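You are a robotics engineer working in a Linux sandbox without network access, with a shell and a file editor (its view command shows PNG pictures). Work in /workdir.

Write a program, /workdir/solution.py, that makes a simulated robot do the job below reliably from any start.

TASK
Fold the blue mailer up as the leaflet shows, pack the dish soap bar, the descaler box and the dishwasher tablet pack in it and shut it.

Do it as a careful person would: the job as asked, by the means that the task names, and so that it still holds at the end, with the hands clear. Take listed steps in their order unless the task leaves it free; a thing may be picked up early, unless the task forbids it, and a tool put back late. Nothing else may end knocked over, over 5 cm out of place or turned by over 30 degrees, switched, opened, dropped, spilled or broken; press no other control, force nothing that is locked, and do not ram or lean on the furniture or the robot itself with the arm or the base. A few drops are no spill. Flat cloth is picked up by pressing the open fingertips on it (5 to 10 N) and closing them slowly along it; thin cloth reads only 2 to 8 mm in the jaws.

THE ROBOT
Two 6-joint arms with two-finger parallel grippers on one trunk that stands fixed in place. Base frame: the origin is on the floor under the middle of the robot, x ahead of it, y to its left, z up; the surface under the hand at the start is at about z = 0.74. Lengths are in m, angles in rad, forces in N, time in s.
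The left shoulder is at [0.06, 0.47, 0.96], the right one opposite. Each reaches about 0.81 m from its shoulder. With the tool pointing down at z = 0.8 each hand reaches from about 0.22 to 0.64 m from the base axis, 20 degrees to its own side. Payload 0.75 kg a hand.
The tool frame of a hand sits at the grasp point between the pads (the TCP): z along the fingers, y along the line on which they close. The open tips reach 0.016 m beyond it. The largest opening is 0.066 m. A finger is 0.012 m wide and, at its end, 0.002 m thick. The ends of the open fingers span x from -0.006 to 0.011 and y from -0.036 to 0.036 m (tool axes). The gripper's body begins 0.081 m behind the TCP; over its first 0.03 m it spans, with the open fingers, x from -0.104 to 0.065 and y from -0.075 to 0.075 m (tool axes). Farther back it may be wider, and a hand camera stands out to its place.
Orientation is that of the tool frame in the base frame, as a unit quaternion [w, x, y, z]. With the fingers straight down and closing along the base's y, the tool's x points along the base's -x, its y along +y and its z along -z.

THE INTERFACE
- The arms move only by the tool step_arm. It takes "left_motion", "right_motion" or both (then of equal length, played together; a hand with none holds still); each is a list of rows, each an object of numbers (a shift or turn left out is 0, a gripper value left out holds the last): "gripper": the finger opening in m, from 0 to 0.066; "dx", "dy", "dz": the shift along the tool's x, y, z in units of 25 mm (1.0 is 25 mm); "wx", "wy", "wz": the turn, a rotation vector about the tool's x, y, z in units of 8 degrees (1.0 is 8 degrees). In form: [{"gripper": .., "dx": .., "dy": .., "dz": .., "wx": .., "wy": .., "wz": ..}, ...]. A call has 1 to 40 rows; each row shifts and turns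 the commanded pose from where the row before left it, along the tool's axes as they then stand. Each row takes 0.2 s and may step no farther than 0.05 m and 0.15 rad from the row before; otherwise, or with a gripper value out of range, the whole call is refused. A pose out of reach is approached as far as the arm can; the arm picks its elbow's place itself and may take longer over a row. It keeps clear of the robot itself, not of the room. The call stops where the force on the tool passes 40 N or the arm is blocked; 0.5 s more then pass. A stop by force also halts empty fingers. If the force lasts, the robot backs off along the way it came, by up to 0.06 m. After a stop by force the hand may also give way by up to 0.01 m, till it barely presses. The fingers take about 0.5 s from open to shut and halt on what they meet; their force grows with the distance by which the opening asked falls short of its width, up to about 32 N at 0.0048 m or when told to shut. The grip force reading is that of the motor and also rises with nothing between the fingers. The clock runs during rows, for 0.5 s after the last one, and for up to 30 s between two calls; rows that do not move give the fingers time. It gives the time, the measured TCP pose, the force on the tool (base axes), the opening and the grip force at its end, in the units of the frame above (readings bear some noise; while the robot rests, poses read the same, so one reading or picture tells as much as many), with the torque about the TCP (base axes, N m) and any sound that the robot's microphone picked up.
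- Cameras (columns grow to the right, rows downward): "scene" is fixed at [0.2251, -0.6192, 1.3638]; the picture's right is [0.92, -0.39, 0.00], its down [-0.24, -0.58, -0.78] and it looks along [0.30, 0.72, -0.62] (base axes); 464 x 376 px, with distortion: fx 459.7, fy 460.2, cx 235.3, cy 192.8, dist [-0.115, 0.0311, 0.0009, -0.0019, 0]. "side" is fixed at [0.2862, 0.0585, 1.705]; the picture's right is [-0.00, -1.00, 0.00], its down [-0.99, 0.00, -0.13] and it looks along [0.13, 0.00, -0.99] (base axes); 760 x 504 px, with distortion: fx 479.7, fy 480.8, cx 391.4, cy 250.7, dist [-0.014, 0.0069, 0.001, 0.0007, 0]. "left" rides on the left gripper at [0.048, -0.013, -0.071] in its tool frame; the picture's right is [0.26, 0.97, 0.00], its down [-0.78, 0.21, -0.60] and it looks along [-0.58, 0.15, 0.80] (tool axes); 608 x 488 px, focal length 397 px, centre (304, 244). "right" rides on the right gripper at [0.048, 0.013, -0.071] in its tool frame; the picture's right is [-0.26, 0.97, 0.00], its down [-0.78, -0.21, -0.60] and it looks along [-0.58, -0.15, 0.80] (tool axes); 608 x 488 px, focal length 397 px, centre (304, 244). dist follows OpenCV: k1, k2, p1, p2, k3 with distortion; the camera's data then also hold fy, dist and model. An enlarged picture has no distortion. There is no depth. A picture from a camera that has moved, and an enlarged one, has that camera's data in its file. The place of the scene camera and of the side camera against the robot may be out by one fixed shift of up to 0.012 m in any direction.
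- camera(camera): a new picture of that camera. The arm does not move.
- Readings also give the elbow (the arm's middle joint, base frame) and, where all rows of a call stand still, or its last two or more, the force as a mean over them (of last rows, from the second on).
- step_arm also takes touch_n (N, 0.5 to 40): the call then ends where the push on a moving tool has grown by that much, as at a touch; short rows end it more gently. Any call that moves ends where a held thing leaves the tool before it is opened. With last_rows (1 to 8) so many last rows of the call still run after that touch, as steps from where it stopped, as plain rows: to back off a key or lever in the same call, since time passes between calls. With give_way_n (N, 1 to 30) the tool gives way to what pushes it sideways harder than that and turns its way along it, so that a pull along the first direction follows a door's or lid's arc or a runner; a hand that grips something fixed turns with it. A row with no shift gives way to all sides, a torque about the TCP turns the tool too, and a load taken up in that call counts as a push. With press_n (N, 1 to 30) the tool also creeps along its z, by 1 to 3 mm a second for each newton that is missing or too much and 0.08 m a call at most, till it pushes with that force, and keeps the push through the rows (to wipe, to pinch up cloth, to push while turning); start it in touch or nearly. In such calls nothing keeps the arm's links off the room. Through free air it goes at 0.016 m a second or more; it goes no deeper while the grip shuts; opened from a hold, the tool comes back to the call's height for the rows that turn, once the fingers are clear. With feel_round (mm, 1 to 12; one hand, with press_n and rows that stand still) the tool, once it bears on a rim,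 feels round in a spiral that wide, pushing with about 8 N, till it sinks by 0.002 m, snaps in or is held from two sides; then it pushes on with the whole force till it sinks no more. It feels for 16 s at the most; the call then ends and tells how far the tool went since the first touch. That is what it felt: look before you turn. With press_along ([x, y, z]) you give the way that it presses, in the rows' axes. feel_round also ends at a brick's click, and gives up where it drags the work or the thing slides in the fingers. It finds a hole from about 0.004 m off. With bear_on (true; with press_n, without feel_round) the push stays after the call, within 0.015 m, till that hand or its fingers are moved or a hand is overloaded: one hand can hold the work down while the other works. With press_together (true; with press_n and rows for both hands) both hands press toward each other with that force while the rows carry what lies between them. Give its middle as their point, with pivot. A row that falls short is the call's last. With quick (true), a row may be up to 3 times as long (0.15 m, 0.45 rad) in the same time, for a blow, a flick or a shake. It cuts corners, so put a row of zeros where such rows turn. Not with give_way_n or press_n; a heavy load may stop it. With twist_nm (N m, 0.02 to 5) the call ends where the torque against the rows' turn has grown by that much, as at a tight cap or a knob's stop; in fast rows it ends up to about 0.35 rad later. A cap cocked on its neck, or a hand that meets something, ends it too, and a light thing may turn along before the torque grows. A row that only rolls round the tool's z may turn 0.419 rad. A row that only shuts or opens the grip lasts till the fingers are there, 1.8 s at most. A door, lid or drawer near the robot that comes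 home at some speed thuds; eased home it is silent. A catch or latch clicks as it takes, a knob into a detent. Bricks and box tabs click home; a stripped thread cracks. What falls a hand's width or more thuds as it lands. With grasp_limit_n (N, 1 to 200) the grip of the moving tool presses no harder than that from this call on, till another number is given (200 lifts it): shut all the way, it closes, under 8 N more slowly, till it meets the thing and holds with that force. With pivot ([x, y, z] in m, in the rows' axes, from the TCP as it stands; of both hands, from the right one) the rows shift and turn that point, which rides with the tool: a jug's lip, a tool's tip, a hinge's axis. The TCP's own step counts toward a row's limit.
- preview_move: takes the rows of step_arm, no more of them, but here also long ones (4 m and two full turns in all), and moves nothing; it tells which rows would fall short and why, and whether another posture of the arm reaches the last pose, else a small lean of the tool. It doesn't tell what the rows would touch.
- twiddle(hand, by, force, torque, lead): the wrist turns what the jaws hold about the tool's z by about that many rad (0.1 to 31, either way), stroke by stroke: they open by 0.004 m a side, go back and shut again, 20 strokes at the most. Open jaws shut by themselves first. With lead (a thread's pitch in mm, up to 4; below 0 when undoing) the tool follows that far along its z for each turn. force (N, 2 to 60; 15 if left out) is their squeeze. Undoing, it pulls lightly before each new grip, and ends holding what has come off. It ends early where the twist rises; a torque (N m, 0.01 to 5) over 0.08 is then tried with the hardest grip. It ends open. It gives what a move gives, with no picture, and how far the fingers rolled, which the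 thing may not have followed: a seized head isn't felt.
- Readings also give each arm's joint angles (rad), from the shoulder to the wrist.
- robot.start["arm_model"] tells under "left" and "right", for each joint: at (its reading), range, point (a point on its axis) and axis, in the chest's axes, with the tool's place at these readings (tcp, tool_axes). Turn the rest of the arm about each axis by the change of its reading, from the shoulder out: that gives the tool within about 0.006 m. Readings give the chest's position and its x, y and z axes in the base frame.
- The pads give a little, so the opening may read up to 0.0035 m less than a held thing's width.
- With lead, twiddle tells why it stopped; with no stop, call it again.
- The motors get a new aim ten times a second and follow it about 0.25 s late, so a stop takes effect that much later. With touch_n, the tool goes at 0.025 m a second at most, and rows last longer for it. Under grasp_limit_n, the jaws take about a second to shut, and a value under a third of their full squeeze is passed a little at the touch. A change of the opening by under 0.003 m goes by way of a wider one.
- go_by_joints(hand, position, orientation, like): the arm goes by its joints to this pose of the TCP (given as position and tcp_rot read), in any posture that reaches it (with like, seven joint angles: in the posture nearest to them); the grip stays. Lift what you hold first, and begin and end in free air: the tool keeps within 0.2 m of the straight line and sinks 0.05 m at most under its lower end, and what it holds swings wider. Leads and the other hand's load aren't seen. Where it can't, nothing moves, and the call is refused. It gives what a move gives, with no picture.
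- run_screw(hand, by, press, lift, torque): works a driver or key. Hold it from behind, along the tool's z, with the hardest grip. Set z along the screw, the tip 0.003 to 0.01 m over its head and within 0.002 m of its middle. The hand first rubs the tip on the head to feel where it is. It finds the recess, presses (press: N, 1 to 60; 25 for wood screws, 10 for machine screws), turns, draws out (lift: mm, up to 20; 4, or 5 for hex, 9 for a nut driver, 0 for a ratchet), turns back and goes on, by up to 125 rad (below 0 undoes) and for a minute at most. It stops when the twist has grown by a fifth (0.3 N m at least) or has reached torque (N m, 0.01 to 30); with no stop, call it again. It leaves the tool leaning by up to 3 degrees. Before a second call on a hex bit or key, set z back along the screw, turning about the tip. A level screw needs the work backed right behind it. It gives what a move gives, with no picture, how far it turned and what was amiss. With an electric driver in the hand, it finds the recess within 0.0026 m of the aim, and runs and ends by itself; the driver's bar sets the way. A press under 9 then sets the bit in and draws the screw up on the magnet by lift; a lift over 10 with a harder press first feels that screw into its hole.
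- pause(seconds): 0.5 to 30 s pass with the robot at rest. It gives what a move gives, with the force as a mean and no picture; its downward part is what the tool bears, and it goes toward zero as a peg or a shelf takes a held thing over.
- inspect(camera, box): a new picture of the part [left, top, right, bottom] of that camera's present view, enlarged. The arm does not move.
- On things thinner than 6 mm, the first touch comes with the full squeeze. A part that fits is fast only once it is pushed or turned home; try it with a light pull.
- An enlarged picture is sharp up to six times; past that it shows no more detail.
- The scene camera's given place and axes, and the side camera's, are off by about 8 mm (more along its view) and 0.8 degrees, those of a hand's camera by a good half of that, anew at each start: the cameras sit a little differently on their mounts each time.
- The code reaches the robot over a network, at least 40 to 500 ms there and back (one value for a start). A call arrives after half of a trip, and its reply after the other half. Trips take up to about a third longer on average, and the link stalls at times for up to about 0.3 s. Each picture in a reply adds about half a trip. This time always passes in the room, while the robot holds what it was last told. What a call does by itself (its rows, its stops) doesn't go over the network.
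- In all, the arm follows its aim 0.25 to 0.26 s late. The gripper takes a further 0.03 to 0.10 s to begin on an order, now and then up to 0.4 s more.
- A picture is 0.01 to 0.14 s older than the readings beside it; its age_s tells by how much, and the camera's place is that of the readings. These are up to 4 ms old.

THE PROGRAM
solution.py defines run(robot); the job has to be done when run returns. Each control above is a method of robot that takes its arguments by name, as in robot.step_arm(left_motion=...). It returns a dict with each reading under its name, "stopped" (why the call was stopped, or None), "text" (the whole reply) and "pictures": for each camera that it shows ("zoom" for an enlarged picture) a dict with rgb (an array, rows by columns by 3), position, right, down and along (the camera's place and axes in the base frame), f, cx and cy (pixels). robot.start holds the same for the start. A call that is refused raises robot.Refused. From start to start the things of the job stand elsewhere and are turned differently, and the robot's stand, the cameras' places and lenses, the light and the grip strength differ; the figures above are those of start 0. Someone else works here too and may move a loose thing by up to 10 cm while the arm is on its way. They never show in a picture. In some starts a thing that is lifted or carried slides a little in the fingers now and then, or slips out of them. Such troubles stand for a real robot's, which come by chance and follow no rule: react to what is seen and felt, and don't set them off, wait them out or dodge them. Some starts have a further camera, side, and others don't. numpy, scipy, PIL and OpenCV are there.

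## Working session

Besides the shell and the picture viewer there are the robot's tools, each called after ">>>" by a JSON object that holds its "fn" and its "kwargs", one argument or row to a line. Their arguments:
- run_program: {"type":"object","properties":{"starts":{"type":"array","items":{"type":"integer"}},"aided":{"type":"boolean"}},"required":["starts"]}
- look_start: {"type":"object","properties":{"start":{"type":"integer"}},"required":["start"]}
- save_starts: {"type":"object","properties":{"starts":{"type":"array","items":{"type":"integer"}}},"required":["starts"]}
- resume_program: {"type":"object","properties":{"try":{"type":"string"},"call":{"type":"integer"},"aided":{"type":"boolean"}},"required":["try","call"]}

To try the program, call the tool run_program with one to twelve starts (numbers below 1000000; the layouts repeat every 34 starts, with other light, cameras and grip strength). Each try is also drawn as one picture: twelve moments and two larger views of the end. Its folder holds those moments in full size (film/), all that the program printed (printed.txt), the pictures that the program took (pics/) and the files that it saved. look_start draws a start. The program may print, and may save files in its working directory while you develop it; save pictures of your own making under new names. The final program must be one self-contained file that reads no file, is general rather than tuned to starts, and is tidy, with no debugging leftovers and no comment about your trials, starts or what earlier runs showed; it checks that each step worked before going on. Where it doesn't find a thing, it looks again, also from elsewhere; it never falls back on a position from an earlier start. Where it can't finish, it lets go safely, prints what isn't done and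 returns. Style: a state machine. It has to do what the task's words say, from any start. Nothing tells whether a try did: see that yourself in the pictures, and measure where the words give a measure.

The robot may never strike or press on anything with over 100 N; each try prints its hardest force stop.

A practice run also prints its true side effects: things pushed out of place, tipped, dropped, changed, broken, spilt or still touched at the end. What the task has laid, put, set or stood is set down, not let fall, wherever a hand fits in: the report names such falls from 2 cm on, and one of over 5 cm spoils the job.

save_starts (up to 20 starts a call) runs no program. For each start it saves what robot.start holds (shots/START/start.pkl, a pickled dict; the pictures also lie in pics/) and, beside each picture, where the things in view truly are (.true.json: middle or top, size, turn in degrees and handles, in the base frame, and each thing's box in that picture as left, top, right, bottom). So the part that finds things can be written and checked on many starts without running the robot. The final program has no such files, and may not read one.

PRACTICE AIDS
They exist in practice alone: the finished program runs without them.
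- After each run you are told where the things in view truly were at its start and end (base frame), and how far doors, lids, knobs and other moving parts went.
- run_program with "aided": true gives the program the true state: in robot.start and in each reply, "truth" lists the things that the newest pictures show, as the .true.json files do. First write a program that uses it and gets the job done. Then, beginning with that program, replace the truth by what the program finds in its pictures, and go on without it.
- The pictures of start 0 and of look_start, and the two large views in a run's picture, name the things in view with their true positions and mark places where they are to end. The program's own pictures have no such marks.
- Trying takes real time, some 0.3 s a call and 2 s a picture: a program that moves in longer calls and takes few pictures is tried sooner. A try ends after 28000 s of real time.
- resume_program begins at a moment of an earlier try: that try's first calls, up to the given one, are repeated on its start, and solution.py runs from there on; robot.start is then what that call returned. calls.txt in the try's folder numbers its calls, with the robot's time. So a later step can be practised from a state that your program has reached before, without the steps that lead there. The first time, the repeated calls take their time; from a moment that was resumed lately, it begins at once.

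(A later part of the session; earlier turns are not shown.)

>>> {"fn": "run_program", "kwargs": {
  "starts": [232,229,231,245],
  "aided": true
}}

```text
start 232: the program ran to its end; ended at 1335 s after 835 calls; force stops 0; side effects: none; picture: runs/083_start232/film.png
truly, at the start (base frame, m): blue mailer middle [0.416, -0.161, 0.741], turned -92.0 degrees; dish soap bar middle [0.324, 0.159, 0.749], turned -132.0 degrees; blue mailer inside top [0.42, -0.161, 0.743], turned -92.0 degrees; descaler box middle [0.515, 0.147, 0.748], turned 40.0 degrees; dishwasher tablet pack middle [0.559, -0.353, 0.748], turned 127.0 degrees; blue mailer left inner wall middle [0.423, 0.022, 0.741], turned to -0.0 degrees (shut 90.0, open 0.0); blue mailer left wall top middle [0.422, -0.011, 0.741], turned to -0.0 degrees (shut 90.0, open 0.0); blue mailer left front ear middle [0.344, -0.059, 0.741], turned to -0.0 degrees (shut 90.0, open 0.0); blue mailer left outer wall middle [0.42, -0.046, 0.741], turned to -0.0 degrees (shut 90.0, open 0.0); vent tube middle [0.422, 0.275, 0.8], turned -90.0 degrees; blue mailer right wall top middle [0.41, -0.311, 0.741], turned to -0.0 degrees (shut 90.0, open 0.0); blue mailer left back ear middle [0.495, -0.065, 0.741], turned to 0.0 degrees (shut 90.0, open 0.0); blue mailer right inner wall middle [0.409, -0.345, 0.741], turned to -0.0 degrees (shut 90.0, open 0.0); blue mailer right outer wall middle [0.411, -0.276, 0.741], turned to -0.0 degrees (shut 90.0, open 0.0); blue mailer right front ear middle [0.337, -0.258, 0.741], turned to -0.0 degrees (shut 90.0, open 0.0); blue mailer front wall middle [0.339, -0.158, 0.741], turned to 0.0 degrees (shut 90.0, open 0.0)
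truly, at the end (base frame, m): blue mailer middle [0.343, -0.077, 0.741], turned -92.0 degrees; dish soap bar middle [0.343, -0.078, 0.769], turned 177.0 degrees; blue mailer inside top [0.347, -0.077, 0.743], turned -92.0 degrees; descaler box middle [0.35, -0.045, 0.751], turned -6.0 degrees; dishwasher tablet pack middle [0.344, -0.103, 0.751], turned 177.0 degrees; vent tube middle [0.422, 0.275, 0.8], turned -90.0 degrees; vent tube middle [0.492, 0.275, 0.8], turned -90.0 degrees; bottle teat middle [0.402, 0.365, 0.758], turned -90.0 degrees; blue mailer right wall top middle [0.34, -0.157, 0.805], turned to 84.5 degrees (shut 90.0, open 0.0); vent tube middle [0.562, 0.275, 0.8], turned -90.0 degrees; bottle teat middle [0.487, 0.365, 0.758], turned -90.0 degrees; pink teat cover middle [0.362, 0.49, 0.759], turned -90.0 degrees; blue mailer right outer wall middle [0.339, -0.16, 0.773], turned to 89.6 degrees (shut 90.0, open 0.0); blue mailer right back ear middle [0.365, -0.158, 0.771], turned to 89.4 degrees (shut 90.0, open 0.0); blue mailer right inner wall middle [0.34, -0.153, 0.774], turned to 94.8 degrees (shut 90.0, open 0.0); blue mailer right lid wing middle [0.342, -0.145, 0.78], turned to 99.0 degrees (shut 90.0, open 0.0)
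truly, parts that move: blue mailer left inner wall turns from 90 (shut) to 0 (open) degrees: -0 at the start, -0 to 110.7 on the way, 98.1 at the end; blue mailer left wall top turns from 90 (shut) to 0 (open) degrees: -0 at the start, -0 to 96.9 on the way, 81.1 at the end; blue mailer left front ear turns from 90 (shut) to 0 (open) degrees: -0 at the start, -43.8 to 131.7 on the way, 89.3 at the end; blue mailer left outer wall turns from 90 (shut) to 0 (open) degrees: -0 at the start, -0.2 to 90.4 on the way, 89.6 at the end; blue mailer right wall top turns from 90 (shut) to 0 (open) degrees: -0 at the start, -0 to 96.6 on the way, 84.5 at the end; blue mailer left back ear turns from 90 (shut) to 0 (open) degrees: 0 at the start, -40.5 to 148.6 on the way, 89.4 at the end; blue mailer right inner wall turns from 90 (shut) to 0 (open) degrees: -0 at the start, -0 to 110.2 on the way, 94.8 at the end; blue mailer right outer wall turns from 90 (shut) to 0 (open) degrees: -0 at the start, -0.1 to 90.4 on the way, 89.6 at the end
FAILED raise the left wall 560
calls 835 time 1334.9 MB 323

start 229: the program ran to its end; ended at 1442 s after 1034 calls; force stops 0; side effects: none; picture: runs/083_start229/film.png
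truly, at the start (base frame, m): blue mailer middle [0.411, 0.124, 0.741], turned -86.0 degrees; dish soap bar middle [0.555, 0.294, 0.749], turned -164.0 degrees; blue mailer inside top [0.415, 0.124, 0.743], turned -86.0 degrees; descaler box middle [0.541, 0.393, 0.748], turned 26.0 degrees; dishwasher tablet pack middle [0.551, -0.158, 0.748], turned -160.0 degrees; blue mailer right front ear middle [0.344, 0.019, 0.741], turned to -0.0 degrees (shut 90.0, open 0.0); vent tube middle [0.472, 0.475, 0.8], turned -90.0 degrees; blue mailer right wall top middle [0.423, -0.025, 0.741], turned to -0.0 degrees (shut 90.0, open 0.0); blue mailer right inner wall middle [0.425, -0.059, 0.741], turned to -0.0 degrees (shut 90.0, open 0.0); blue mailer right outer wall middle [0.42, 0.009, 0.741], turned to -0.0 degrees (shut 90.0, open 0.0); vent tube middle [0.542, 0.475, 0.8], turned -90.0 degrees; blue mailer front wall middle [0.335, 0.118, 0.741], turned to 0.0 degrees (shut 90.0, open 0.0); blue mailer right back ear middle [0.494, 0.031, 0.741], turned to 0.0 degrees (shut 90.0, open 0.0); blue mailer left inner wall middle [0.397, 0.307, 0.741], turned to -0.0 degrees (shut 90.0, open 0.0); blue mailer left wall top middle [0.399, 0.273, 0.741], turned to -0.0 degrees (shut 90.0, open 0.0); blue mailer left outer wall middle [0.402, 0.239, 0.741], turned to -0.0 degrees (shut 90.0, open 0.0)
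truly, at the end (base frame, m): blue mailer middle [0.333, -0.015, 0.741], turned -88.0 degrees; dish soap bar middle [0.336, -0.014, 0.769], turned -178.0 degrees; blue mailer inside top [0.337, -0.014, 0.743], turned -88.0 degrees; dishwasher tablet pack middle [0.336, -0.039, 0.751], turned -177.0 degrees; vent tube middle [0.472, 0.475, 0.8], turned -90.0 degrees; vent tube middle [0.542, 0.475, 0.8], turned -90.0 degrees; blue mailer right wall top middle [0.336, -0.095, 0.804], turned to 93.6 degrees (shut 90.0, open 0.0); blue mailer right outer wall middle [0.336, -0.098, 0.773], turned to 89.6 degrees (shut 90.0, open 0.0); blue mailer right inner wall middle [0.336, -0.091, 0.773], turned to 85.7 degrees (shut 90.0, open 0.0); blue mailer left wall top middle [0.33, 0.066, 0.805], turned to 80.7 degrees (shut 90.0, open 0.0); blue mailer right lid wing middle [0.337, -0.083, 0.78], turned to 98.6 degrees (shut 90.0, open 0.0); blue mailer right front ear middle [0.307, -0.096, 0.773], turned to 89.3 degrees (shut 90.0, open 0.0); vent tube middle [0.612, 0.475, 0.8], turned -90.0 degrees; blue mailer left outer wall middle [0.33, 0.069, 0.773], turned to 89.6 degrees (shut 90.0, open 0.0); bottle teat middle [0.452, 0.565, 0.758], turned -90.0 degrees; blue mailer left inner wall middle [0.33, 0.062, 0.775], turned to 98.6 degrees (shut 90.0, open 0.0)
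truly, parts that move: blue mailer right front ear turns from 90 (shut) to 0 (open) degrees: -0 at the start, -47.9 to 140 on the way, 89.3 at the end; blue mailer right wall top turns from 90 (shut) to 0 (open) degrees: -0 at the start, -0.5 to 95.3 on the way, 93.6 at the end; blue mailer right inner wall turns from 90 (shut) to 0 (open) degrees: -0 at the start, -0 to 111.7 on the way, 85.7 at the end; blue mailer right outer wall turns from 90 (shut) to 0 (open) degrees: -0 at the start, -0.1 to 90.4 on the way, 89.6 at the end; blue mailer front wall turns from 90 (shut) to 0 (open) degrees: 0 at the start, 0 to 154.7 on the way, 83.9 at the end; blue mailer right back ear turns from 90 (shut) to 0 (open) degrees: 0 at the start, -40.1 to 142.3 on the way, 89.4 at the end; blue mailer left inner wall turns from 90 (shut) to 0 (open) degrees: -0 at the start, -0 to 111.5 on the way, 98.6 at the end; blue mailer left wall top turns from 90 (shut) to 0 (open) degrees: -0 at the start, -0 to 95.2 on the way, 80.7 at the end
FAILED lift the back wall 299
FAILED lift the back wall 339
pack the descaler box: the descaler box has been moved
FAILED pack the descaler box 755
hook (-45, 0)
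calls 1034 time 1441.8 MB 324

start 231: the program ran to its end; ended at 1265 s after 855 calls; force stops 0; side effects: none; picture: runs/083_start231/film.png
truly, at the start (base frame, m): blue mailer middle [0.401, -0.06, 0.741], turned -110.0 degrees; dish soap bar middle [0.39, 0.299, 0.749], turned -152.0 degrees; blue mailer inside top [0.405, -0.061, 0.743], turned -110.0 degrees; descaler box middle [0.604, 0.176, 0.748], turned 92.0 degrees; dishwasher tablet pack middle [0.614, -0.265, 0.748], turned -138.0 degrees; blue mailer right outer wall middle [0.361, -0.167, 0.741], turned to -0.0 degrees (shut 90.0, open 0.0); blue mailer right wall top middle [0.349, -0.2, 0.741], turned to -0.0 degrees (shut 90.0, open 0.0); blue mailer right back ear middle [0.437, -0.179, 0.741], turned to 0.0 degrees (shut 90.0, open 0.0); blue mailer right inner wall middle [0.337, -0.232, 0.741], turned to -0.0 degrees (shut 90.0, open 0.0); blue mailer right front ear middle [0.296, -0.127, 0.741], turned to -0.0 degrees (shut 90.0, open 0.0); blue mailer back wall middle [0.474, -0.087, 0.741], turned to -0.0 degrees (shut 90.0, open 0.0); blue mailer right lid wing middle [0.511, -0.201, 0.741], turned to 0.0 degrees (shut 90.0, open 0.0); blue mailer front wall middle [0.33, -0.033, 0.741], turned to 0.0 degrees (shut 90.0, open 0.0); blue mailer lid middle [0.544, -0.113, 0.741], turned to -0.0 degrees (shut 90.0, open 0.0); blue mailer left front ear middle [0.366, 0.06, 0.741], turned to -0.0 degrees (shut 90.0, open 0.0); blue mailer left back ear middle [0.507, 0.007, 0.741], turned to 0.0 degrees (shut 90.0, open 0.0)
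truly, at the end (base frame, m): blue mailer middle [0.33, -0.015, 0.741], turned -90.0 degrees; dish soap bar middle [0.334, -0.014, 0.769], turned 180.0 degrees; blue mailer inside top [0.334, -0.015, 0.743], turned -90.0 degrees; descaler box middle [0.335, 0.016, 0.751], turned 178.0 degrees; dishwasher tablet pack middle [0.333, -0.04, 0.751], turned 180.0 degrees; vent tube middle [0.472, 0.375, 0.8], turned -90.0 degrees; vent tube middle [0.542, 0.375, 0.8], turned -90.0 degrees; bottle teat middle [0.452, 0.465, 0.758], turned -90.0 degrees; vent tube middle [0.612, 0.375, 0.8], turned -90.0 degrees; blue mailer right wall top middle [0.33, -0.095, 0.805], turned to 87.2 degrees (shut 90.0, open 0.0); blue mailer right outer wall middle [0.33, -0.098, 0.773], turned to 89.6 degrees (shut 90.0, open 0.0); bottle teat middle [0.537, 0.465, 0.758], turned -90.0 degrees; blue mailer left wall top middle [0.331, 0.065, 0.805], turned to 81.8 degrees (shut 90.0, open 0.0); blue mailer right inner wall middle [0.33, -0.091, 0.774], turned to 92.1 degrees (shut 90.0, open 0.0); blue mailer right lid wing middle [0.332, -0.083, 0.78], turned to 98.8 degrees (shut 90.0, open 0.0); blue mailer right front ear middle [0.302, -0.095, 0.773], turned to 89.3 degrees (shut 90.0, open 0.0)
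truly, parts that move: blue mailer right outer wall turns from 90 (shut) to 0 (open) degrees: -0 at the start, -0.1 to 90.4 on the way, 89.6 at the end; blue mailer right wall top turns from 90 (shut) to 0 (open) degrees: -0 at the start, -0 to 97 on the way, 87.2 at the end; blue mailer right back ear turns from 90 (shut) to 0 (open) degrees: 0 at the start, -41.3 to 143.4 on the way, 89.4 at the end; blue mailer right inner wall turns from 90 (shut) to 0 (open) degrees: -0 at the start, -0 to 112 on the way, 92.1 at the end; blue mailer right front ear turns from 90 (shut) to 0 (open) degrees: -0 at the start, -43 to 139.8 on the way, 89.3 at the end; blue mailer back wall turns from 90 (shut) to 0 (open) degrees: -0 at the start, -0 to 152.9 on the way, 91.2 at the end; blue mailer right lid wing turns from 90 (shut) to 0 (open) degrees: 0 at the start, 0 to 172 on the way, 98.8 at the end; blue mailer front wall turns from 90 (shut) to 0 (open) degrees: 0 at the start, -0.1 to 153.3 on the way, 85.5 at the end
pack the tablet pack: the dishwasher tablet pack has been moved
FAILED pack the tablet pack 624
hook (-45, 0)
calls 855 time 1264.8 MB 325

start 245: the program ran to its end; ended at 1296 s after 886 calls; force stops 0; side effects: none; picture: runs/083_start245/film.png
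truly, at the start (base frame, m): blue mailer middle [0.298, -0.124, 0.741], turned -91.0 degrees; dish soap bar middle [0.611, 0.066, 0.749], turned -21.0 degrees; blue mailer inside top [0.302, -0.124, 0.743], turned -91.0 degrees; descaler box middle [0.472, 0.102, 0.748], turned 74.0 degrees; dishwasher tablet pack middle [0.47, -0.347, 0.748], turned 80.0 degrees; blue mailer left wall top middle [0.301, 0.026, 0.741], turned to -0.0 degrees (shut 90.0, open 0.0); blue mailer left inner wall middle [0.302, 0.06, 0.741], turned to -0.0 degrees (shut 90.0, open 0.0); blue mailer left outer wall middle [0.301, -0.009, 0.741], turned to -0.0 degrees (shut 90.0, open 0.0); blue mailer left back ear middle [0.376, -0.026, 0.741], turned to 0.0 degrees (shut 90.0, open 0.0); blue mailer right lid wing middle [0.447, -0.222, 0.741], turned to 0.0 degrees (shut 90.0, open 0.0); blue mailer right back ear middle [0.371, -0.225, 0.741], turned to 0.0 degrees (shut 90.0, open 0.0); blue mailer left lid wing middle [0.452, -0.033, 0.741], turned to 0.0 degrees (shut 90.0, open 0.0); blue mailer left front ear middle [0.225, -0.023, 0.741], turned to -0.0 degrees (shut 90.0, open 0.0); vent tube middle [0.372, 0.275, 0.8], turned -90.0 degrees; blue mailer right inner wall middle [0.294, -0.308, 0.741], turned to -0.0 degrees (shut 90.0, open 0.0); blue mailer right wall top middle [0.295, -0.274, 0.741], turned to -0.0 degrees (shut 90.0, open 0.0)
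truly, at the end (base frame, m): blue mailer middle [0.325, -0.071, 0.741], turned -90.0 degrees; dish soap bar middle [0.324, -0.072, 0.769], turned 1.0 degrees; blue mailer inside top [0.329, -0.071, 0.743], turned -90.0 degrees; descaler box middle [0.325, -0.04, 0.751], turned -2.0 degrees; dishwasher tablet pack middle [0.327, -0.095, 0.751], turned 4.0 degrees; vent tube middle [0.372, 0.275, 0.8], turned -90.0 degrees; vent tube middle [0.442, 0.275, 0.8], turned -90.0 degrees; vent tube middle [0.512, 0.275, 0.8], turned -90.0 degrees; bottle teat middle [0.352, 0.365, 0.758], turned -90.0 degrees; bottle teat middle [0.437, 0.365, 0.758], turned -90.0 degrees; blue mailer right wall top middle [0.326, -0.152, 0.805], turned to 81.6 degrees (shut 90.0, open 0.0); blue mailer right outer wall middle [0.326, -0.155, 0.773], turned to 89.6 degrees (shut 90.0, open 0.0); blue mailer right back ear middle [0.351, -0.151, 0.771], turned to 89.4 degrees (shut 90.0, open 0.0); bottle teat middle [0.522, 0.365, 0.758], turned -90.0 degrees; blue mailer right inner wall middle [0.326, -0.148, 0.775], turned to 97.7 degrees (shut 90.0, open 0.0); blue mailer right lid wing middle [0.328, -0.14, 0.78], turned to 98.9 degrees (shut 90.0, open 0.0)
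truly, parts that move: blue mailer left wall top turns from 90 (shut) to 0 (open) degrees: -0 at the start, -0.1 to 94.9 on the way, 94.9 at the end; blue mailer left inner wall turns from 90 (shut) to 0 (open) degrees: -0 at the start, -0 to 112 on the way, 84.5 at the end; blue mailer left outer wall turns from 90 (shut) to 0 (open) degrees: -0 at the start, -0.2 to 90.4 on the way, 89.6 at the end; blue mailer left back ear turns from 90 (shut) to 0 (open) degrees: 0 at the start, -40.4 to 146.1 on the way, 89.4 at the end; blue mailer right lid wing turns from 90 (shut) to 0 (open) degrees: 0 at the start, 0 to 172 on the way, 98.9 at the end; blue mailer right back ear turns from 90 (shut) to 0 (open) degrees: 0 at the start, -40.6 to 143.1 on the way, 89.4 at the end; blue mailer left lid wing turns from 90 (shut) to 0 (open) degrees: 0 at the start, 0 to 172 on the way, 99.1 at the end; blue mailer left front ear turns from 90 (shut) to 0 (open) degrees: -0 at the start, -41.9 to 135.6 on the way, 89.3 at the end
lock the right wall: the right arm cannot reach [ 388. -257.   99.]
FAILED lock the right wall 513
calls 886 time 1295.5 MB 323
```

```bash
cd /workdir && for s in 229 232 245; do echo == $s; cut -c1-230 runs/083_start$s/states.txt; done
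```

```text
== 229
survey table #0   cal [6, 3, 1, 1] 413 124 4 true 411 124 4
ok
lay blank straight #30 [near white 0.87][slide 0 0 0 0 0 0 0.86][drag 9 44 2 slid 19][drag 3 1 1 slid 10]     ok 387 -50 1  
calibrate #113   cal [13, 14, 2, 2] 390 -50 1 true 387 -50 1
     ok 387 -50 1  
lift front wall #179      ok 389 -49 0  fr47 rfe16
lift back wall #222 [drag 3 0 -0 slid 9]     FAILED 386 -8 0  fr46 rfe16
lift back wall #299      FAILED 386 -8 0  fr46 rfe16
lift back wall #339      ok 388 -6 1  ba32 fr46 rbe12 rfe16
stand back wall up #386 [drag 5 -0 1 slid 5]     ok 367 -54 -7  ba87 fr46 lbe-19 rbe-19 rfe16
stand front wall up #455 [drag -1 6 -1 slid 2]     ok 385 -42 0  ba85 fr88 lbe-19 lfe-22 rfe-22
fold right ears in #523      ok 381 8 -1  ba75 fr87 lbe-19 lfe-22 rbe81 rfe80
raise right wall #573      ok 383 10 -1  ba87 fr87 lbe-19 lfe-22 rfe81 rt26
lock right wall #590 <click>     ok 382 8 -2  ba84 fr86 lbe-19 lfe-22 rfe89 ri98 rt81
fold left ears in #606      ok 380 -9 3 t2 ba84 fr88 lfe81 rbe89 rfe89 ri98 ro90 rt81
raise left wall #655      ok 380 -11 4 t1 ba84 fr89 lfe84 lt26 rbe89 rfe89 ri98 ro90 rt81
lock left wall #668 <click>     ok 384 -10 3 t1 ba84 fr87 lfe89 li99 rbe89 rfe89 ri98 ro90 rt81
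set box down #683 ok
pack descaler box #683 [near red 0.40]     FAILED 390 -13 2  ba84 fr87 lt80 rbe89 rfe89 ri89 ro90 rt91
pack descaler box #755 [near red 0.94][slide 0 0 0 0 0 0 0.88][near red 0.89][slide 0 0 0 0 0 0 0.89][in red 0.52]     ok 390 -13 2  ba84 fr87 lbe89 lfe89 li99 lo90 lt80 rt91
pack tablet pack #807 [near white 0.94][slide 0 0 0 0 0 0 0.76][in white 0.62]     ok 390 -13 2  ba84 fr87 lt80 rbe89 rfe89 ri89 ro90 rt91
pack soap bar #838 [near yellow 0.95][slide 0 0 0 0 0 0 0.88][in yellow 0.47]     ok 338 -11 2  ba84 fr87 lfe89 li99 lt80 rfe89 ri85 rt94
fold left wing #910      ok 336 -15 4  ba87 lfe89 li99 lo90 lt80 lw99 li6 rbe89 ri85 ro90 rt94
fold right wing #944      ok 333 -13 2  ba87 lbe89 li99 lo90 lt80 lw99 li4 rfe89 ro90 rt94 rw99
fold tuck flap #980      ok 332 -13 1  lbe89 lfe89 li99 lo90 lt80 lw99 rbe89 rfe89 ri85 ro90 rt94 rw99 tu45
shut lid #991      ok 333 -15 2  ba91 fr84 lt81 lw99 li92 rbe89 rfe89 ri86 ro90 rt94 rw99 tu88
== 232
survey table #0   cal [3, 6, 1, 1] 416 -159 -2 true 416 -161 -2
ok
lay blank straight #30 [near red 0.92][slide 0 0 0 0 0 0 0.93][near yellow 0.90][slide 0 0 0 0 0 0 0.85][drag 1 -4 1 slid 6]     ok 376 -96 1  
calibrate #98   cal [10, 14, 2, 2] 376 -96 1 true 376 -96 1
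     ok 376 -96 1  
lift front wall #158      ok 376 -94 0  fr46 rfe16
lift back wall #200 [drag 4 -1 -0 slid 7]     ok 357 -29 0  ba31 fr45 rbe15 rfe16
stand back wall up #276 [drag 1 1 1 slid 12]     ok 356 -94 -7  ba88 fr44 lbe-20 rbe-20 rfe16
stand front wall up #345 [drag 3 -3 1 slid 1]     ok 388 -88 5  ba85 fr87 lbe-20 lfe-20 rfe-20
fold right ears in #416      ok 415 -31 -11  ba76 fr86 lbe-20 lfe-20 rfe81
raise right wall #466      ok 414 -26 -12  ba88 fr87 lbe-20 lfe-20 rfe81 rt24
lock right wall #483 <click>     ok 415 -26 -12  ba85 fr87 lbe-20 lfe-20 rfe89 ri98 rt81
fold left ears in #497      ok 371 -98 1 t1 ba85 fr88 lbe85 lfe75 rbe89 rfe89 ri98 ro90 rt82
raise left wall #547      FAILED 378 -103 1  ba85 fr91 lbe85 lfe75 rbe89 rfe89 ri97 ro90 rt82
raise left wall #560      ok 375 -90 0  ba85 fr89 lfe84 lt27 rbe89 rfe89 ri97 ro90 rt82
lock left wall #583 <click>     ok 376 -88 0 t1 ba85 fr88 lfe89 lt80 rbe89 rfe89 ri97 ro90 rt82
set box down #598      ok 348 -73 0  ba85 fr88 lt81 rbe89 rfe89 ri95 ro90 rt85
pack descaler box #617 [near red 0.91][slide 0 0 0 0 0 0 0.95][in red 0.51]     ok 348 -73 0  ba85 fr88 lbe89 lfe89 li99 lo90 lt81 rt85
pack tablet pack #649 [near white 0.89][slide 0 0 0 0 0 0 0.94][in white 0.58]     ok 347 -71 -1  ba85 fr88 lt81 rbe89 rfe89 ri95 ro90 rt85
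pack soap bar #679 [near yellow 0.89][slide 0 0 0 0 0 0 0.90][in yellow 0.24]     ok 345 -74 0  ba85 fr88 lfe89 li99 lt81 rfe89 ri95 rt85
fold left wing #710      ok 343 -73 0  ba87 lo90 lt81 lw99 li5 rbe89 rfe89 ri95 ro90 rt85
fold right wing #744      ok 342 -72 0  ba87 lbe89 li99 lo90 lt81 lw99 rfe89 ri95 ro90 rt85 rw99
fold tuck flap #780      ok 345 -73 0  lbe89 li99 lo90 lt81 lw99 rbe89 rfe89 ri95 ro90 rt85 rw99 tu44
shut lid #791      ok 343 -77 -2  ba91 fr84 li92 rbe89 rfe89 ri95 ro90 rt84 rw99 tu88
== 245
survey table #0   cal [3, 6, 1, 1] 295 -124 -1 true 298 -124 -1
ok
lay blank straight #30 [near red 0.92][slide 0 0 0 0 0 0 0.82][near white 0.88][slide 0 0 0 0 0 0 0.74][near yellow 0.96][slide 0 0 0 0 0 0 0.97][drag -1 -4 0 slid 11]     ok 387 -64 0  
calibrate #113   cal [8, 10, 2, 2] 385 -65 0 true 387 -64 0
     ok 387 -64 0  
lift front wall #169      ok 388 -64 0  fr47 rfe16
lift back wall #211 [drag 4 -3 -1 slid 12]     ok 372 -20 0  ba31 fr46 rbe16 rfe16
stand back wall up #287 [drag 1 0 0 slid 11]     ok 373 -63 -6  ba87 fr45 lbe-20 rbe-20 rfe16
stand front wall up #354 [drag -1 2 -2 slid 4]     ok 396 -55 2  ba86 fr87 lbe-20 lfe-19 rfe-19
fold right ears in #423      ok 437 -29 -11  ba76 fr85 lbe-20 lfe-19 rfe78
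raise right wall #473      ok 436 -26 -12  ba88 fr86 lbe-19 lfe-18 rfe79 rt25
lock right wall #490      FAILED 431 -33 -7  ba86 fr85 rbe81 rfe78 ro39 rt25
lock right wall #513 <click>     ok 440 -26 -11  ba83 fr83 lbe-19 lfe-18 rfe89 ri99 rt80
fold left ears in #561      ok 412 -105 12 t2 ba83 fr85 lfe77 rbe89 rfe89 ri99 ro90 rt80
raise left wall #610      ok 409 -111 13  ba83 fr86 lfe80 lt24 rbe89 rfe89 ri99 ro90 rt80
lock left wall #623 <click>     ok 417 -91 11  ba83 fr83 lfe89 li99 lt80 rbe89 rfe89 ri99 ro90 rt80
set box down #651      ok 338 -75 2  ba83 fr84 lo90 lt80 rbe89 rfe89 ri98 ro90 rt82
pack descaler box #670 [near red 0.93][slide 0 0 0 0 0 0 0.84][in red 0.41]     ok 338 -75 2  ba83 fr84 lbe89 lfe89 li99 lo90 lt80 rt82
pack tablet pack #702 [near white -1.00][slide 0 0 0 0 0 0 0.88][in white 0.73]     ok 337 -73 1  ba83 fr84 lt80 rbe89 rfe89 ri98 ro90 rt82
pack soap bar #733 [near yellow 0.94][slide 0 0 0 0 0 0 0.97][in yellow 0.51]     ok 334 -72 2  ba83 fr84 lfe89 li99 lo90 lt80 rfe89 ri98 rt82
fold left wing #762      ok 331 -75 3  ba86 lbe89 lfe89 li99 lo90 lt80 lw99 li7 rbe89 ri98 ro90 rt82
fold right wing #796      ok 329 -72 3  ba86 lbe89 li99 lo90 lt80 lw99 li5 rfe89 ro90 rt82 rw99
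fold tuck flap #832      ok 328 -70 2  lbe89 li99 lo90 lt80 lw99 rbe89 rfe89 ri98 ro90 rt82 rw99 tu44
shut lid #843      ok 325 -71 0  ba91 fr84 li92 rbe89 rfe89 ri98 ro90 rt82 rw99 tu88
```

```bash
cd /workdir && sed -n 258,462p dev/final/90_job.py
```

```text
    def calibrate(self):
        self.measure()
        views = self.fixed_views(260)
        for side in SIDES:
            for choice in self.CALIBRATION:
                views += self.look(side, [choice])
            self.park(side)
        frame = self.calibrate_on(views + self.fixed_views(260), self.mailer.frame, 6)
        if frame is not None:
            self.mailer = Mailer(frame)
        return frame is not None

    # ------------------------------------------------------------ the end walls

    def get_under_ear(self, end):
        """Lift the right ear of an end wall by its edge till it stays ajar, and slide a finger under it."""
        def tip():
            return -apply(inverse(self.mailer.frame) @ self.arms[RIGHT].pose, FINGERTIP - OPEN / 2 * Y)[1]

        finger, name = partial(prying, end), f"right {ENDS[end]} ear"
        self.press(LEFT, "end wall", on_end_wall(end), 20, 30)
        self.reach(RIGHT, finger(EAR_END + 16, 45), OPEN)
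        self.go(RIGHT, [finger(EAR_END + 10, 8)])
        self.body.settle(RIGHT, 2)
        for _ in range(4):
            if name in self.pried:
                self.go(RIGHT, [finger(EAR_END + 7, 4.3), finger(EAR_END - 9, 4)], pace=4, load=1.5 * Y)
                if tip() < EAR_END - 3.5:
                    return
                self.go(RIGHT, [finger(EAR_END + 6, 4.3)], load=0 * Z)
            self.go(RIGHT, [finger(EAR_END + 6, 4), finger(EAR_END + 4, 1.5)], pace=3)
            self.go(RIGHT, [finger(EAR_END, 1)], pace=1, load=4 * Y - 1 * Z)
            self.go(RIGHT, [finger(EAR_END, 1)] * 4, load=8.5 * Y - 3 * Z)
            self.pried.add(name)
            self.expect({name: 13})
            crease = tip() - 41
            self.go(RIGHT, [finger(crease + 41 * cos(a), 0.8 + 41 * sin(a)) for a in np.linspace(7.6, 38, 5)], load=[0, 4.5, -2.5])
            self.go(RIGHT, [finger(EAR_END + 5, 20), finger(EAR_END + 12, 10), finger(EAR_END + 10, 6)], load=0 * Z)
        raise Trouble(f"no finger got under the {name}")

    def lift_wall(self, end):
        """Slide a finger in under an end wall, by way of its right ear, and heave it up."""
        under = partial(under_wall, end)
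        name, peak, rest = ENDS[end], *((62, 30) if end == BACK else (80, 48))
        self.bring_to("lift " + name)
        if self.mailer.angles[name] < 10:
            self.get_under_ear(end)
            self.press(LEFT, "base", ON_BASE, 20, 52)
        else:
            self.press(LEFT, "base", ON_BASE, 20, 52)
            self.reach(RIGHT, under(8, 150), OPEN)
            self.go(RIGHT, [under(5, 115)], pace=7)
        self.expect({name: rest})
        self.go(RIGHT, [under(3.5, 101), under(3, 86)], pace=7, load=2 * Y)
        self.go(RIGHT, [under(2, 80), under(2, 76), under(2, 75)], load=5 * Y)
        self.go(RIGHT, [under(4, 75), under(6, 74)], load=3 * (Y + Z))
        self.go(RIGHT, [under(a, 74) for a in range(10, peak + 1, 10)], load=[-3 * end * sin(peak), 0, 3 * cos(peak)])
        self.body.pause(3)
        self.go(RIGHT, [under(a, 74) for a in np.arange(peak - 10, peak / 2 - 15, -10)], load=0 * Z)
        self.go(RIGHT, [under(peak / 2 - 14, 150)])
        return self.measure(RIGHT)[name] > 0.75 * rest

    def overbend(self, end, peak, force):
        """Press an end wall far past upright, so that it springs back to upright."""
        def push(angle):
            return np.array([-end * sin(angle + 10), 0, cos(angle + 10)])

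        self.expect({ENDS[end]: 87} | {f"{side} {ENDS[end]} ear": -20 for side in SIDES.values()})
        self.go(RIGHT, [against_wall(end, 138)], load=4 * push(138))
        self.go(RIGHT, [against_wall(end, a) for a in np.linspace(141, peak, 6)], load=force * push(peak))
        self.body.pause(3)
        self.go(RIGHT, [against_wall(end, peak - 11)], load=0 * Z)

    def stand_back_wall(self):
        self.hold("stand back")
        start = max(self.mailer.angles["back"] - 13, 14)
        self.reach(RIGHT, behind_lid(start + 10, out=165), 0)
        self.go(RIGHT, [behind_lid(start, out=160), behind_lid(start)])
        self.expect({"back": 122, "lid": 7})
        self.go(RIGHT, [behind_lid(a) for a in [*np.arange(start + 10, 126, 10), 130]], pace=30)
        self.measure()
        self.go(RIGHT, down_the_lid()[1:])
        self.overbend(BACK, 156, 21)
        self.expect({"lid": 1}, 10)
        self.go(RIGHT, [against_wall(BACK, a) for a in (135, 120, 105)]
                + [behind_lid(80, 56, -25, 46, -20), behind_lid(40, 85, 45, 42, -10), behind_lid(40, 85, 160, 42)])
        return self.measure(RIGHT)["back"] > 82

    def stand_front_wall(self):
        on_wall = partial(against_wall, FRONT)
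        self.hold("stand front")
        start = self.mailer.angles["front"] - 24
        self.reach(RIGHT, shift(z=80) @ on_wall(start), 0)
        self.go(RIGHT, [on_wall(start)])
        self.expect({"front": 128}, 10)
        self.go(RIGHT, [on_wall(a) for a in np.linspace(start + 10, 130, 10)], load=2 * X)
        self.measure()
        self.overbend(FRONT, 154, 17.5)
        self.go(RIGHT, [on_wall(a) for a in range(135, 60, -10)] + [shift(z=70) @ on_wall(65)], pace=30)
        return self.measure(RIGHT)["front"] > 82

    # ------------------------------------------------------------ the side walls

    def fold_ears(self, side):
        self.hold(SIDES[side])
        ears = {end: f"{SIDES[side]} {ENDS[end]} ear" for end in (FRONT, BACK)}
        for end, name in ears.items():
            if self.mailer.angles[name] < 75:
                approach, *way = way_to_ear(side, end)
                self.reach(side, approach, 0)
                self.go(side, way)
                self.expect({name: 81}, 50)
                self.go(side, [behind_ear(side, end, a) for a in np.linspace(-35, 143 + 6 * self.tries, 14)])
                self.body.pause(3)
                self.go(side, [behind_ear(side, end, a) for a in np.linspace(127, 60, 7)]
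                        + [shift(0, 60 * side, 30) @ behind_ear(side, end, 60)])
        angles = self.measure(side)
        return min(angles[name] for name in ears.values()) > 75 - 5 * self.tries

    def raise_side(self, side):
        """Tilt the mailer, bring a finger under the side flap, and fold the flap up and over."""
        def rolling(angle):
            return at_flap(side, (81.5 - 50 * sin(angle) + 2 * cos(angle), 66 + 50 * cos(angle) + 2 * sin(angle)), 33, OPEN / 2)

        name, under = SIDES[side], partial(under_flap, side)
        self.hold(name)
        grip, frame = self.aim(-side), self.mailer.frame
        approach, *way = way_under_flap(side, (0, 12, -14)[self.tries % 3])
        self.reach(side, approach, OPEN)
        self.go(-side, [tilted(side, share) @ grip for share in (0.25, 0.5, 0.75, 1)], load=-1 * Z)
        self.go(side, way)
        self.expect({name + " outer": 42, name + " top": 25})
        shares = np.linspace(1, 0, 9)[1:]
        self.body.move({-side: [frame @ tilted(side, share) @ grip for share in shares],
                        side: [frame @ under(55 - 71 * share, share) for share in shares]}, 100, loads={-side: -12 * Z})
        self.go(side, [under(a, radius=116) for a in np.linspace(60, 88, 5)])
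        self.go(side, [rolling(a) for a in np.linspace(10, 70, 5)])
        self.go(side, [rolling(a) for a in np.linspace(55, 10, 4)] + [under(a, radius=116) for a in (80, 70, 60)]
                + [at_flap(side, place, 33, OPEN / 2) for place in ((190, 110), (200, 130))], pace=30)
        if side == RIGHT:
            self.nudge_back_wall()
        return self.measure(side)[name + " outer"] > 30

    def nudge_back_wall(self):
        self.reach(RIGHT, beside_lid(105, 135), OPEN)
        self.expect({"back": 82}, 10)
        self.go(RIGHT, [beside_lid(105, 52)], pace=30)
        self.go(RIGHT, [beside_lid(24, 52)], pace=10)
        self.go(RIGHT, [beside_lid(75, 52), beside_lid(75, 140)], pace=30)

    @staticmethod
    def locked(side):
        angles = {"outer": 89.6, "top": 81, "inner": 98.3, "front ear": 89, "back ear": 89}
        return {f"{SIDES[side]} {part}": angle for part, angle in angles.items()}

    def lock_side(self, side):
        """Roll the inner wall down inside, pinch both walls together and push the tab into its slot."""
        name, pinching = SIDES[side], partial(across_side_wall, side)
        self.hold(name)
        if self.mailer.angles[name + " outer"] < 30 and not self.raise_side(side):
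            return False
        if side == RIGHT and self.mailer.angles["back"] < 81:
            self.nudge_back_wall()
        self.reach(side, at_flap(side, (192, 98), 68, -OPEN / 2), OPEN)
        self.body.settle(side)
        self.body.clicked = False
        self.expect({name + " outer": 90, name + " top": 82, name + " inner": 98}, 50)
        self.go(side, rolling_in(side))
        if self.arms[side].pose[2, 3] > self.arms[side].aim[2, 3] + 15:
            raise Trouble(f"the {name} flap has caught on something")
        self.go(side, squeezing_in(side), grip=30, gradual=True)
        for _ in range(2):
            self.go(side, [pinching(12)] * 2, grip=0, load=0 * Z, grasp_limit_n=200)
            for z, force in ((10, 8), (7, 13)):
                if not self.body.clicked:
                    self.go(side, [pinching(z)] * 2, grip=0, load=-force * Z, grasp_limit_n=10)
            if self.body.clicked:
                break
            self.go(side, [pinching(12, 73, 16)] * 2, grip=16, load=0 * Z)
        self.body.move({side: [self.arms[side].pose]}, grips={side: 0}, loads={side: -5 * Z}, grasp_limit_n=200)
        self.go(side, [pinching(20)] * 2, grip=45, load=0 * Z)
        self.go(side, [shift(x=-10) @ pinching(100, 78)])
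        locked = self.locked(side)
        self.expect(locked, 4 if self.body.clicked else 50)
        angles = self.measure(side)
        if all(abs(angles[part] - angle) < 12 for part, angle in locked.items()) and (self.body.clicked or self.tries > 0):
            self.expect(locked, self.FIXED)
            return True
        return False

    def place_box(self):
        if not self.is_placed("closing"):
            self.hold("closing")
            self.release(RIGHT)
            self.measure(LEFT)
        return self.is_placed("closing")

    # ------------------------------------------------------------ the things to pack

    def can_grasp(self, side, item, T, margin):
        poses, hand = (T, T @ OVER_ITEM, T @ shift(z=-40)), hand_points(side, OPEN)
        return (all(self.arms[side].is_easy(way) for way in poses[:2]) and self.room.clearance(apply(T, hand)) > margin
                and self.mailer.raised().query(np.vstack([apply(way, hand) for way in poses]))[0].min() > 9 + margin
                and all(self.is_free(side, way, OPEN, 2, item) for way in poses))
```

```bash
cd /workdir && awk '$1>=255 && $1<=386' runs/083_start229/moves.txt | grep -E "get_under_ear|lift_wall" | cut -d'|' -f1,3 | cut -c1-140
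```

```text
257 352s get_under_ear:1841 | R -83 -127 161 e -1 -1 2 r0.2 F 2 2 -1 g66 
261 353s get_under_ear:1841 | R -83 -127 161 e -1 -1 2 r0.2 F 1 1 -1 g66 
262 354s get_under_ear:1841 | R -83 -127 161 e -1 -1 2 r0.2 F 2 1 -0 g66 
263 355s get_under_ear:1841 | R -83 -127 161 e -1 -1 2 r0.2 F 1 0 -0 g66 
264 357s get_under_ear:1841 | R -83 -127 161 e -2 -1 2 r0.2 F 2 2 -1 g66 
265 359s get_under_ear:1842 | R 72 -121 68 e -0 -2 -4 r0.5 F -3 -1 0 g66 
266 360s get_under_ear:1843 | R 73 -113 33 e 1 -0 -2 r0.2 F -2 -2 3 g66 
267 361s get_under_ear:1844 | R 72 -113 34 e -0 -0 -2 r0.2 F 3 2 -3 g66 
268 362s get_under_ear:1844 | R 72 -113 35 e -0 -0 -0 r0.2 F 3 1 -2 g66 
269 363s get_under_ear:1851 | R 73 -106 33 e 1 1 3 r0.4 F -3 -2 4 g66 
270 364s get_under_ear:1852 | R 72 -101 33 e 0 2 4 r0.5 F -4 -8 4 g66 
271 366s get_under_ear:1853 | R 72 -101 32 e 0 2 4 r0.7 F 0 -13 7 g66 
272 367s get_under_ear:1857 | R 52 -72 54 e -20 20 0 r2.6 F 0 0 -2 g66 
273 368s get_under_ear:1858 | R 67 -110 35 e -5 3 2 r0.4 F -3 -1 1 g66 
274 370s get_under_ear:1847 | R 68 -88 35 e -4 6 3 r0.4 F -3 -2 1 g66 
275 372s lift_wall:1868 | R 68 -88 35 e -4 6 4 r0.3 F -1 -1 2 g66 
276 373s lift_wall:1868 | R 68 -87 35 e -4 7 3 r0.3 F -1 -1 1 g66 
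277 375s lift_wall:1868 | R 68 -87 35 e -4 7 3 r0.3 F -1 -1 1 g66 
282 377s lift_wall:1868 | R 68 -88 35 e -4 7 3 r0.3 F -1 -1 1 g66 
283 378s lift_wall:1868 | R 68 -88 35 e -4 7 3 r0.3 F -2 -1 1 g66 
284 379s lift_wall:1868 | R 68 -88 35 e -4 7 3 r0.3 F -2 -0 1 g66 
285 380s lift_wall:1868 | R 68 -88 35 e -4 7 3 r0.3 F -1 -0 0 g66 
286 382s lift_wall:1874 | R 90 -59 36 e -6 9 6 r0.8 F -2 -2 1 g66 
287 383s lift_wall:1875 | R 79 -34 38 e -17 23 8 r2.0 F -4 -3 2 g66 
288 384s lift_wall:1876 | R 83 -33 47 e -12 23 14 r2.0 F 0 0 -2 g66 
289 386s lift_wall:1877 | R 62 -47 74 e -12 9 3 r1.5 F 4 2 -3 g66 
290 390s lift_wall:1878 | R 62 -47 75 e -12 9 3 r1.7 F 4 1 -2 g66 
291 391s lift_wall:1879 | R 91 -55 51 e -2 1 4 r0.3 F -4 -1 1 g66 
292 392s lift_wall:1880 | R 94 -132 47 e -1 0 5 r0.6 F 4 0 -3 g66 
293 394s lift_wall:1881 | R -12 -168 147 e -1 2 3 r0.3 F 3 1 -2 g66 
295 397s lift_wall:1881 | R -83 -125 159 e -1 -1 0 r0.4 F 3 1 0 g66 
300 399s get_under_ear:1841 | R -83 -126 160 e -1 -1 0 r0.3 F 3 2 -0 g66 
301 401s get_under_ear:1841 | R -83 -126 160 e -1 -1 0 r0.3 F 2 2 -0 g66 
302 402s get_under_ear:1841 | R -83 -126 160 e -1 -1 0 r0.3 F 2 2 -1 g66 
306 404s get_under_ear:1841 | R -83 -126 160 e -2 -1 0 r0.3 F 2 2 -1 g66 
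307 404s get_under_ear:1841 | R -83 -126 160 e -2 -1 0 r0.3 F 2 2 -1 g66 
308 406s get_under_ear:1841 | R -83 -126 160 e -2 -1 0 r0.3 F 3 0 -1 g66 
309 407s get_under_ear:1841 | R -83 -126 160 e -2 -1 1 r0.3 F 1 1 -1 g66 
310 409s get_under_ear:1842 | R 73 -121 70 e 1 -1 -2 r0.5 F -2 -2 2 g66 
311 410s get_under_ear:1843 | R 72 -112 36 e -0 1 1 r0.2 F -2 -1 2 g66 
312 411s get_under_ear:1844 | R 71 -112 36 e -1 1 0 r0.2 F -2 -1 0 g66 
313 412s get_under_ear:1844 | R 72 -113 36 e -0 0 -0 r0.2 F 3 2 -2 g66 
314 414s get_under_ear:1847 | R 70 -89 35 e -2 5 4 r0.4 F -2 -2 1 g66 
315 416s lift_wall:1868 | R 70 -89 35 e -2 5 4 r0.3 F -2 -1 1 g66 
316 417s lift_wall:1868 | R 71 -89 35 e -1 5 3 r0.2 F -2 -1 2 g66 
317 419s lift_wall:1868 | R 71 -89 35 e -1 5 3 r0.3 F -3 -1 2 g66 
322 420s lift_wall:1868 | R 71 -88 35 e -1 5 3 r0.3 F -3 -2 1 g66 
323 421s lift_wall:1868 | R 71 -88 35 e -1 5 3 r0.3 F -2 -1 2 g66 
324 422s lift_wall:1868 | R 71 -88 35 e -1 6 3 r0.3 F -2 -2 2 g66 
325 424s lift_wall:1868 | R 71 -88 35 e -1 6 3 r0.3 F -2 -1 1 g66 
326 426s lift_wall:1874 | R 90 -61 33 e -6 7 2 r0.8 F -4 -1 1 g66 
327 427s lift_wall:1875 | R 82 -36 36 e -14 21 6 r2.1 F -3 -2 2 g66 
328 428s lift_wall:1876 | R 87 -35 44 e -9 21 11 r2.3 F 1 1 -2 g66 
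329 430s lift_wall:1877 | R 65 -50 72 e -9 6 1 r1.7 F 4 2 -3 g66 
330 433s lift_wall:1878 | R 64 -50 73 e -10 6 1 r1.7 F 3 2 -2 g66 
331 434s lift_wall:1879 | R 93 -58 48 e 0 -2 1 r0.4 F -3 -1 2 g66 
332 436s lift_wall:1880 | R 95 -133 44 e 0 -1 1 r0.5 F 4 1 -3 g66 
333 437s lift_wall:1881 | R -7 -174 144 e 3 -3 1 r0.1 F 2 1 -2 g66 
335 440s lift_wall:1881 | R -84 -125 161 e -1 -0 2 r0.4 F 2 2 -0 g66 
340 442s get_under_ear:1841 | R -83 -126 161 e -1 -1 2 r0.4 F 3 2 -0 g66 
341 444s get_under_ear:1841 | R -84 -126 161 e -1 -1 2 r0.4 F 2 1 -1 g66 
342 445s get_under_ear:1841 | R -84 -126 161 e -1 -1 2 r0.4 F 2 1 -1 g66 
346 447s get_under_ear:1841 | R -84 -125 161 e -1 -1 2 r0.4 F 2 1 -1 g66 
347 447s get_under_ear:1841 | R -84 -125 161 e -1 -1 2 r0.4 F 1 0 -1 g66 
348 449s get_under_ear:1841 | R -84 -125 161 e -2 -1 2 r0.4 F 2 -0 -1 g66 
349 450s get_under_ear:1841 | R -84 -125 161 e -2 -1 2 r0.4 F 2 1 -0 g66 
350 452s get_under_ear:1842 | R 70 -121 74 e -2 -2 1 r0.7 F -3 -0 1 g66 
351 453s get_under_ear:1843 | R 72 -114 36 e 0 -1 -0 r0.3 F -2 -1 2 g66 
352 454s get_under_ear:1844 | R 71 -112 34 e -1 1 -2 r0.3 F 2 1 -3 g66 
353 455s get_under_ear:1844 | R 71 -112 34 e -1 1 -1 r0.2 F 4 2 -3 g66 
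354 457s get_under_ear:1847 | R 75 -100 31 e 3 -6 -0 r1.2 F -7 -11 6 g66 
355 458s get_under_ear:1850 | R 69 -106 31 e -3 3 -1 r0.3 F 3 2 -3 g66 
356 459s get_under_ear:1851 | R 73 -106 30 e 1 1 1 r0.3 F -4 -6 5 g66 
357 460s get_under_ear:1852 | R 75 -100 30 e 3 3 2 r1.1 F -3 -9 6 g66 
358 462s get_under_ear:1853 | R 75 -100 30 e 3 3 2 r1.0 F -1 -17 10 g66 
359 463s get_under_ear:1857 | R 74 -93 52 e 2 -2 -2 r0.6 F -0 -9 2 g66 
360 464s get_under_ear:1858 | R 67 -110 33 e -5 3 -0 r0.6 F -2 -1 1 g66 
361 466s get_under_ear:1847 | R 68 -87 31 e -4 7 -0 r0.6 F -2 -2 2 g66 
362 468s lift_wall:1868 | R 68 -87 31 e -4 7 -0 r0.7 F -3 -2 2 g66 
363 469s lift_wall:1868 | R 68 -87 31 e -4 7 -0 r0.7 F -2 -2 2 g66 
364 471s lift_wall:1868 | R 68 -87 31 e -4 7 -0 r0.7 F -0 -2 1 g66 
369 473s lift_wall:1868 | R 64 -90 31 e -4 8 -0 r0.7 F -2 -2 2 g66 
370 473s lift_wall:1868 | R 64 -90 31 e -4 8 -0 r0.7 F -2 -2 1 g66 
371 475s lift_wall:1868 | R 64 -90 31 e -4 8 -0 r0.7 F -2 -1 2 g66 
372 476s lift_wall:1868 | R 64 -90 31 e -4 8 -0 r0.7 F -1 -2 1 g66 
373 478s lift_wall:1874 | R 94 -65 30 e -2 3 -0 r0.7 F -5 -7 4 g66 
374 480s lift_wall:1875 | R 96 -55 30 e 1 2 0 r1.1 F -2 -10 2 g66 
375 480s lift_wall:1876 | R 98 -53 33 e 2 3 -1 r2.0 F 1 -5 -7 g66 
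376 482s lift_wall:1877 | R 70 -57 64 e -4 -1 -7 r0.7 F 8 2 -8 g66 
377 486s lift_wall:1878 | R 69 -57 64 e -5 -1 -7 r0.9 F 6 0 -7 g66 
378 487s lift_wall:1879 | R 93 -55 45 e -1 1 -2 r0.4 F -3 -1 1 g66 
379 489s lift_wall:1880 | R 93 -131 42 e -2 1 -1 r0.4 F 4 1 -2 g66 
380 490s lift_wall:1881 | R -13 -166 143 e 0 3 -0 r0.6 F 3 1 -2 g66 
382 493s lift_wall:1881 | R -85 -124 159 e -1 -1 -1 r0.6 F 3 3 -1 g66 
```

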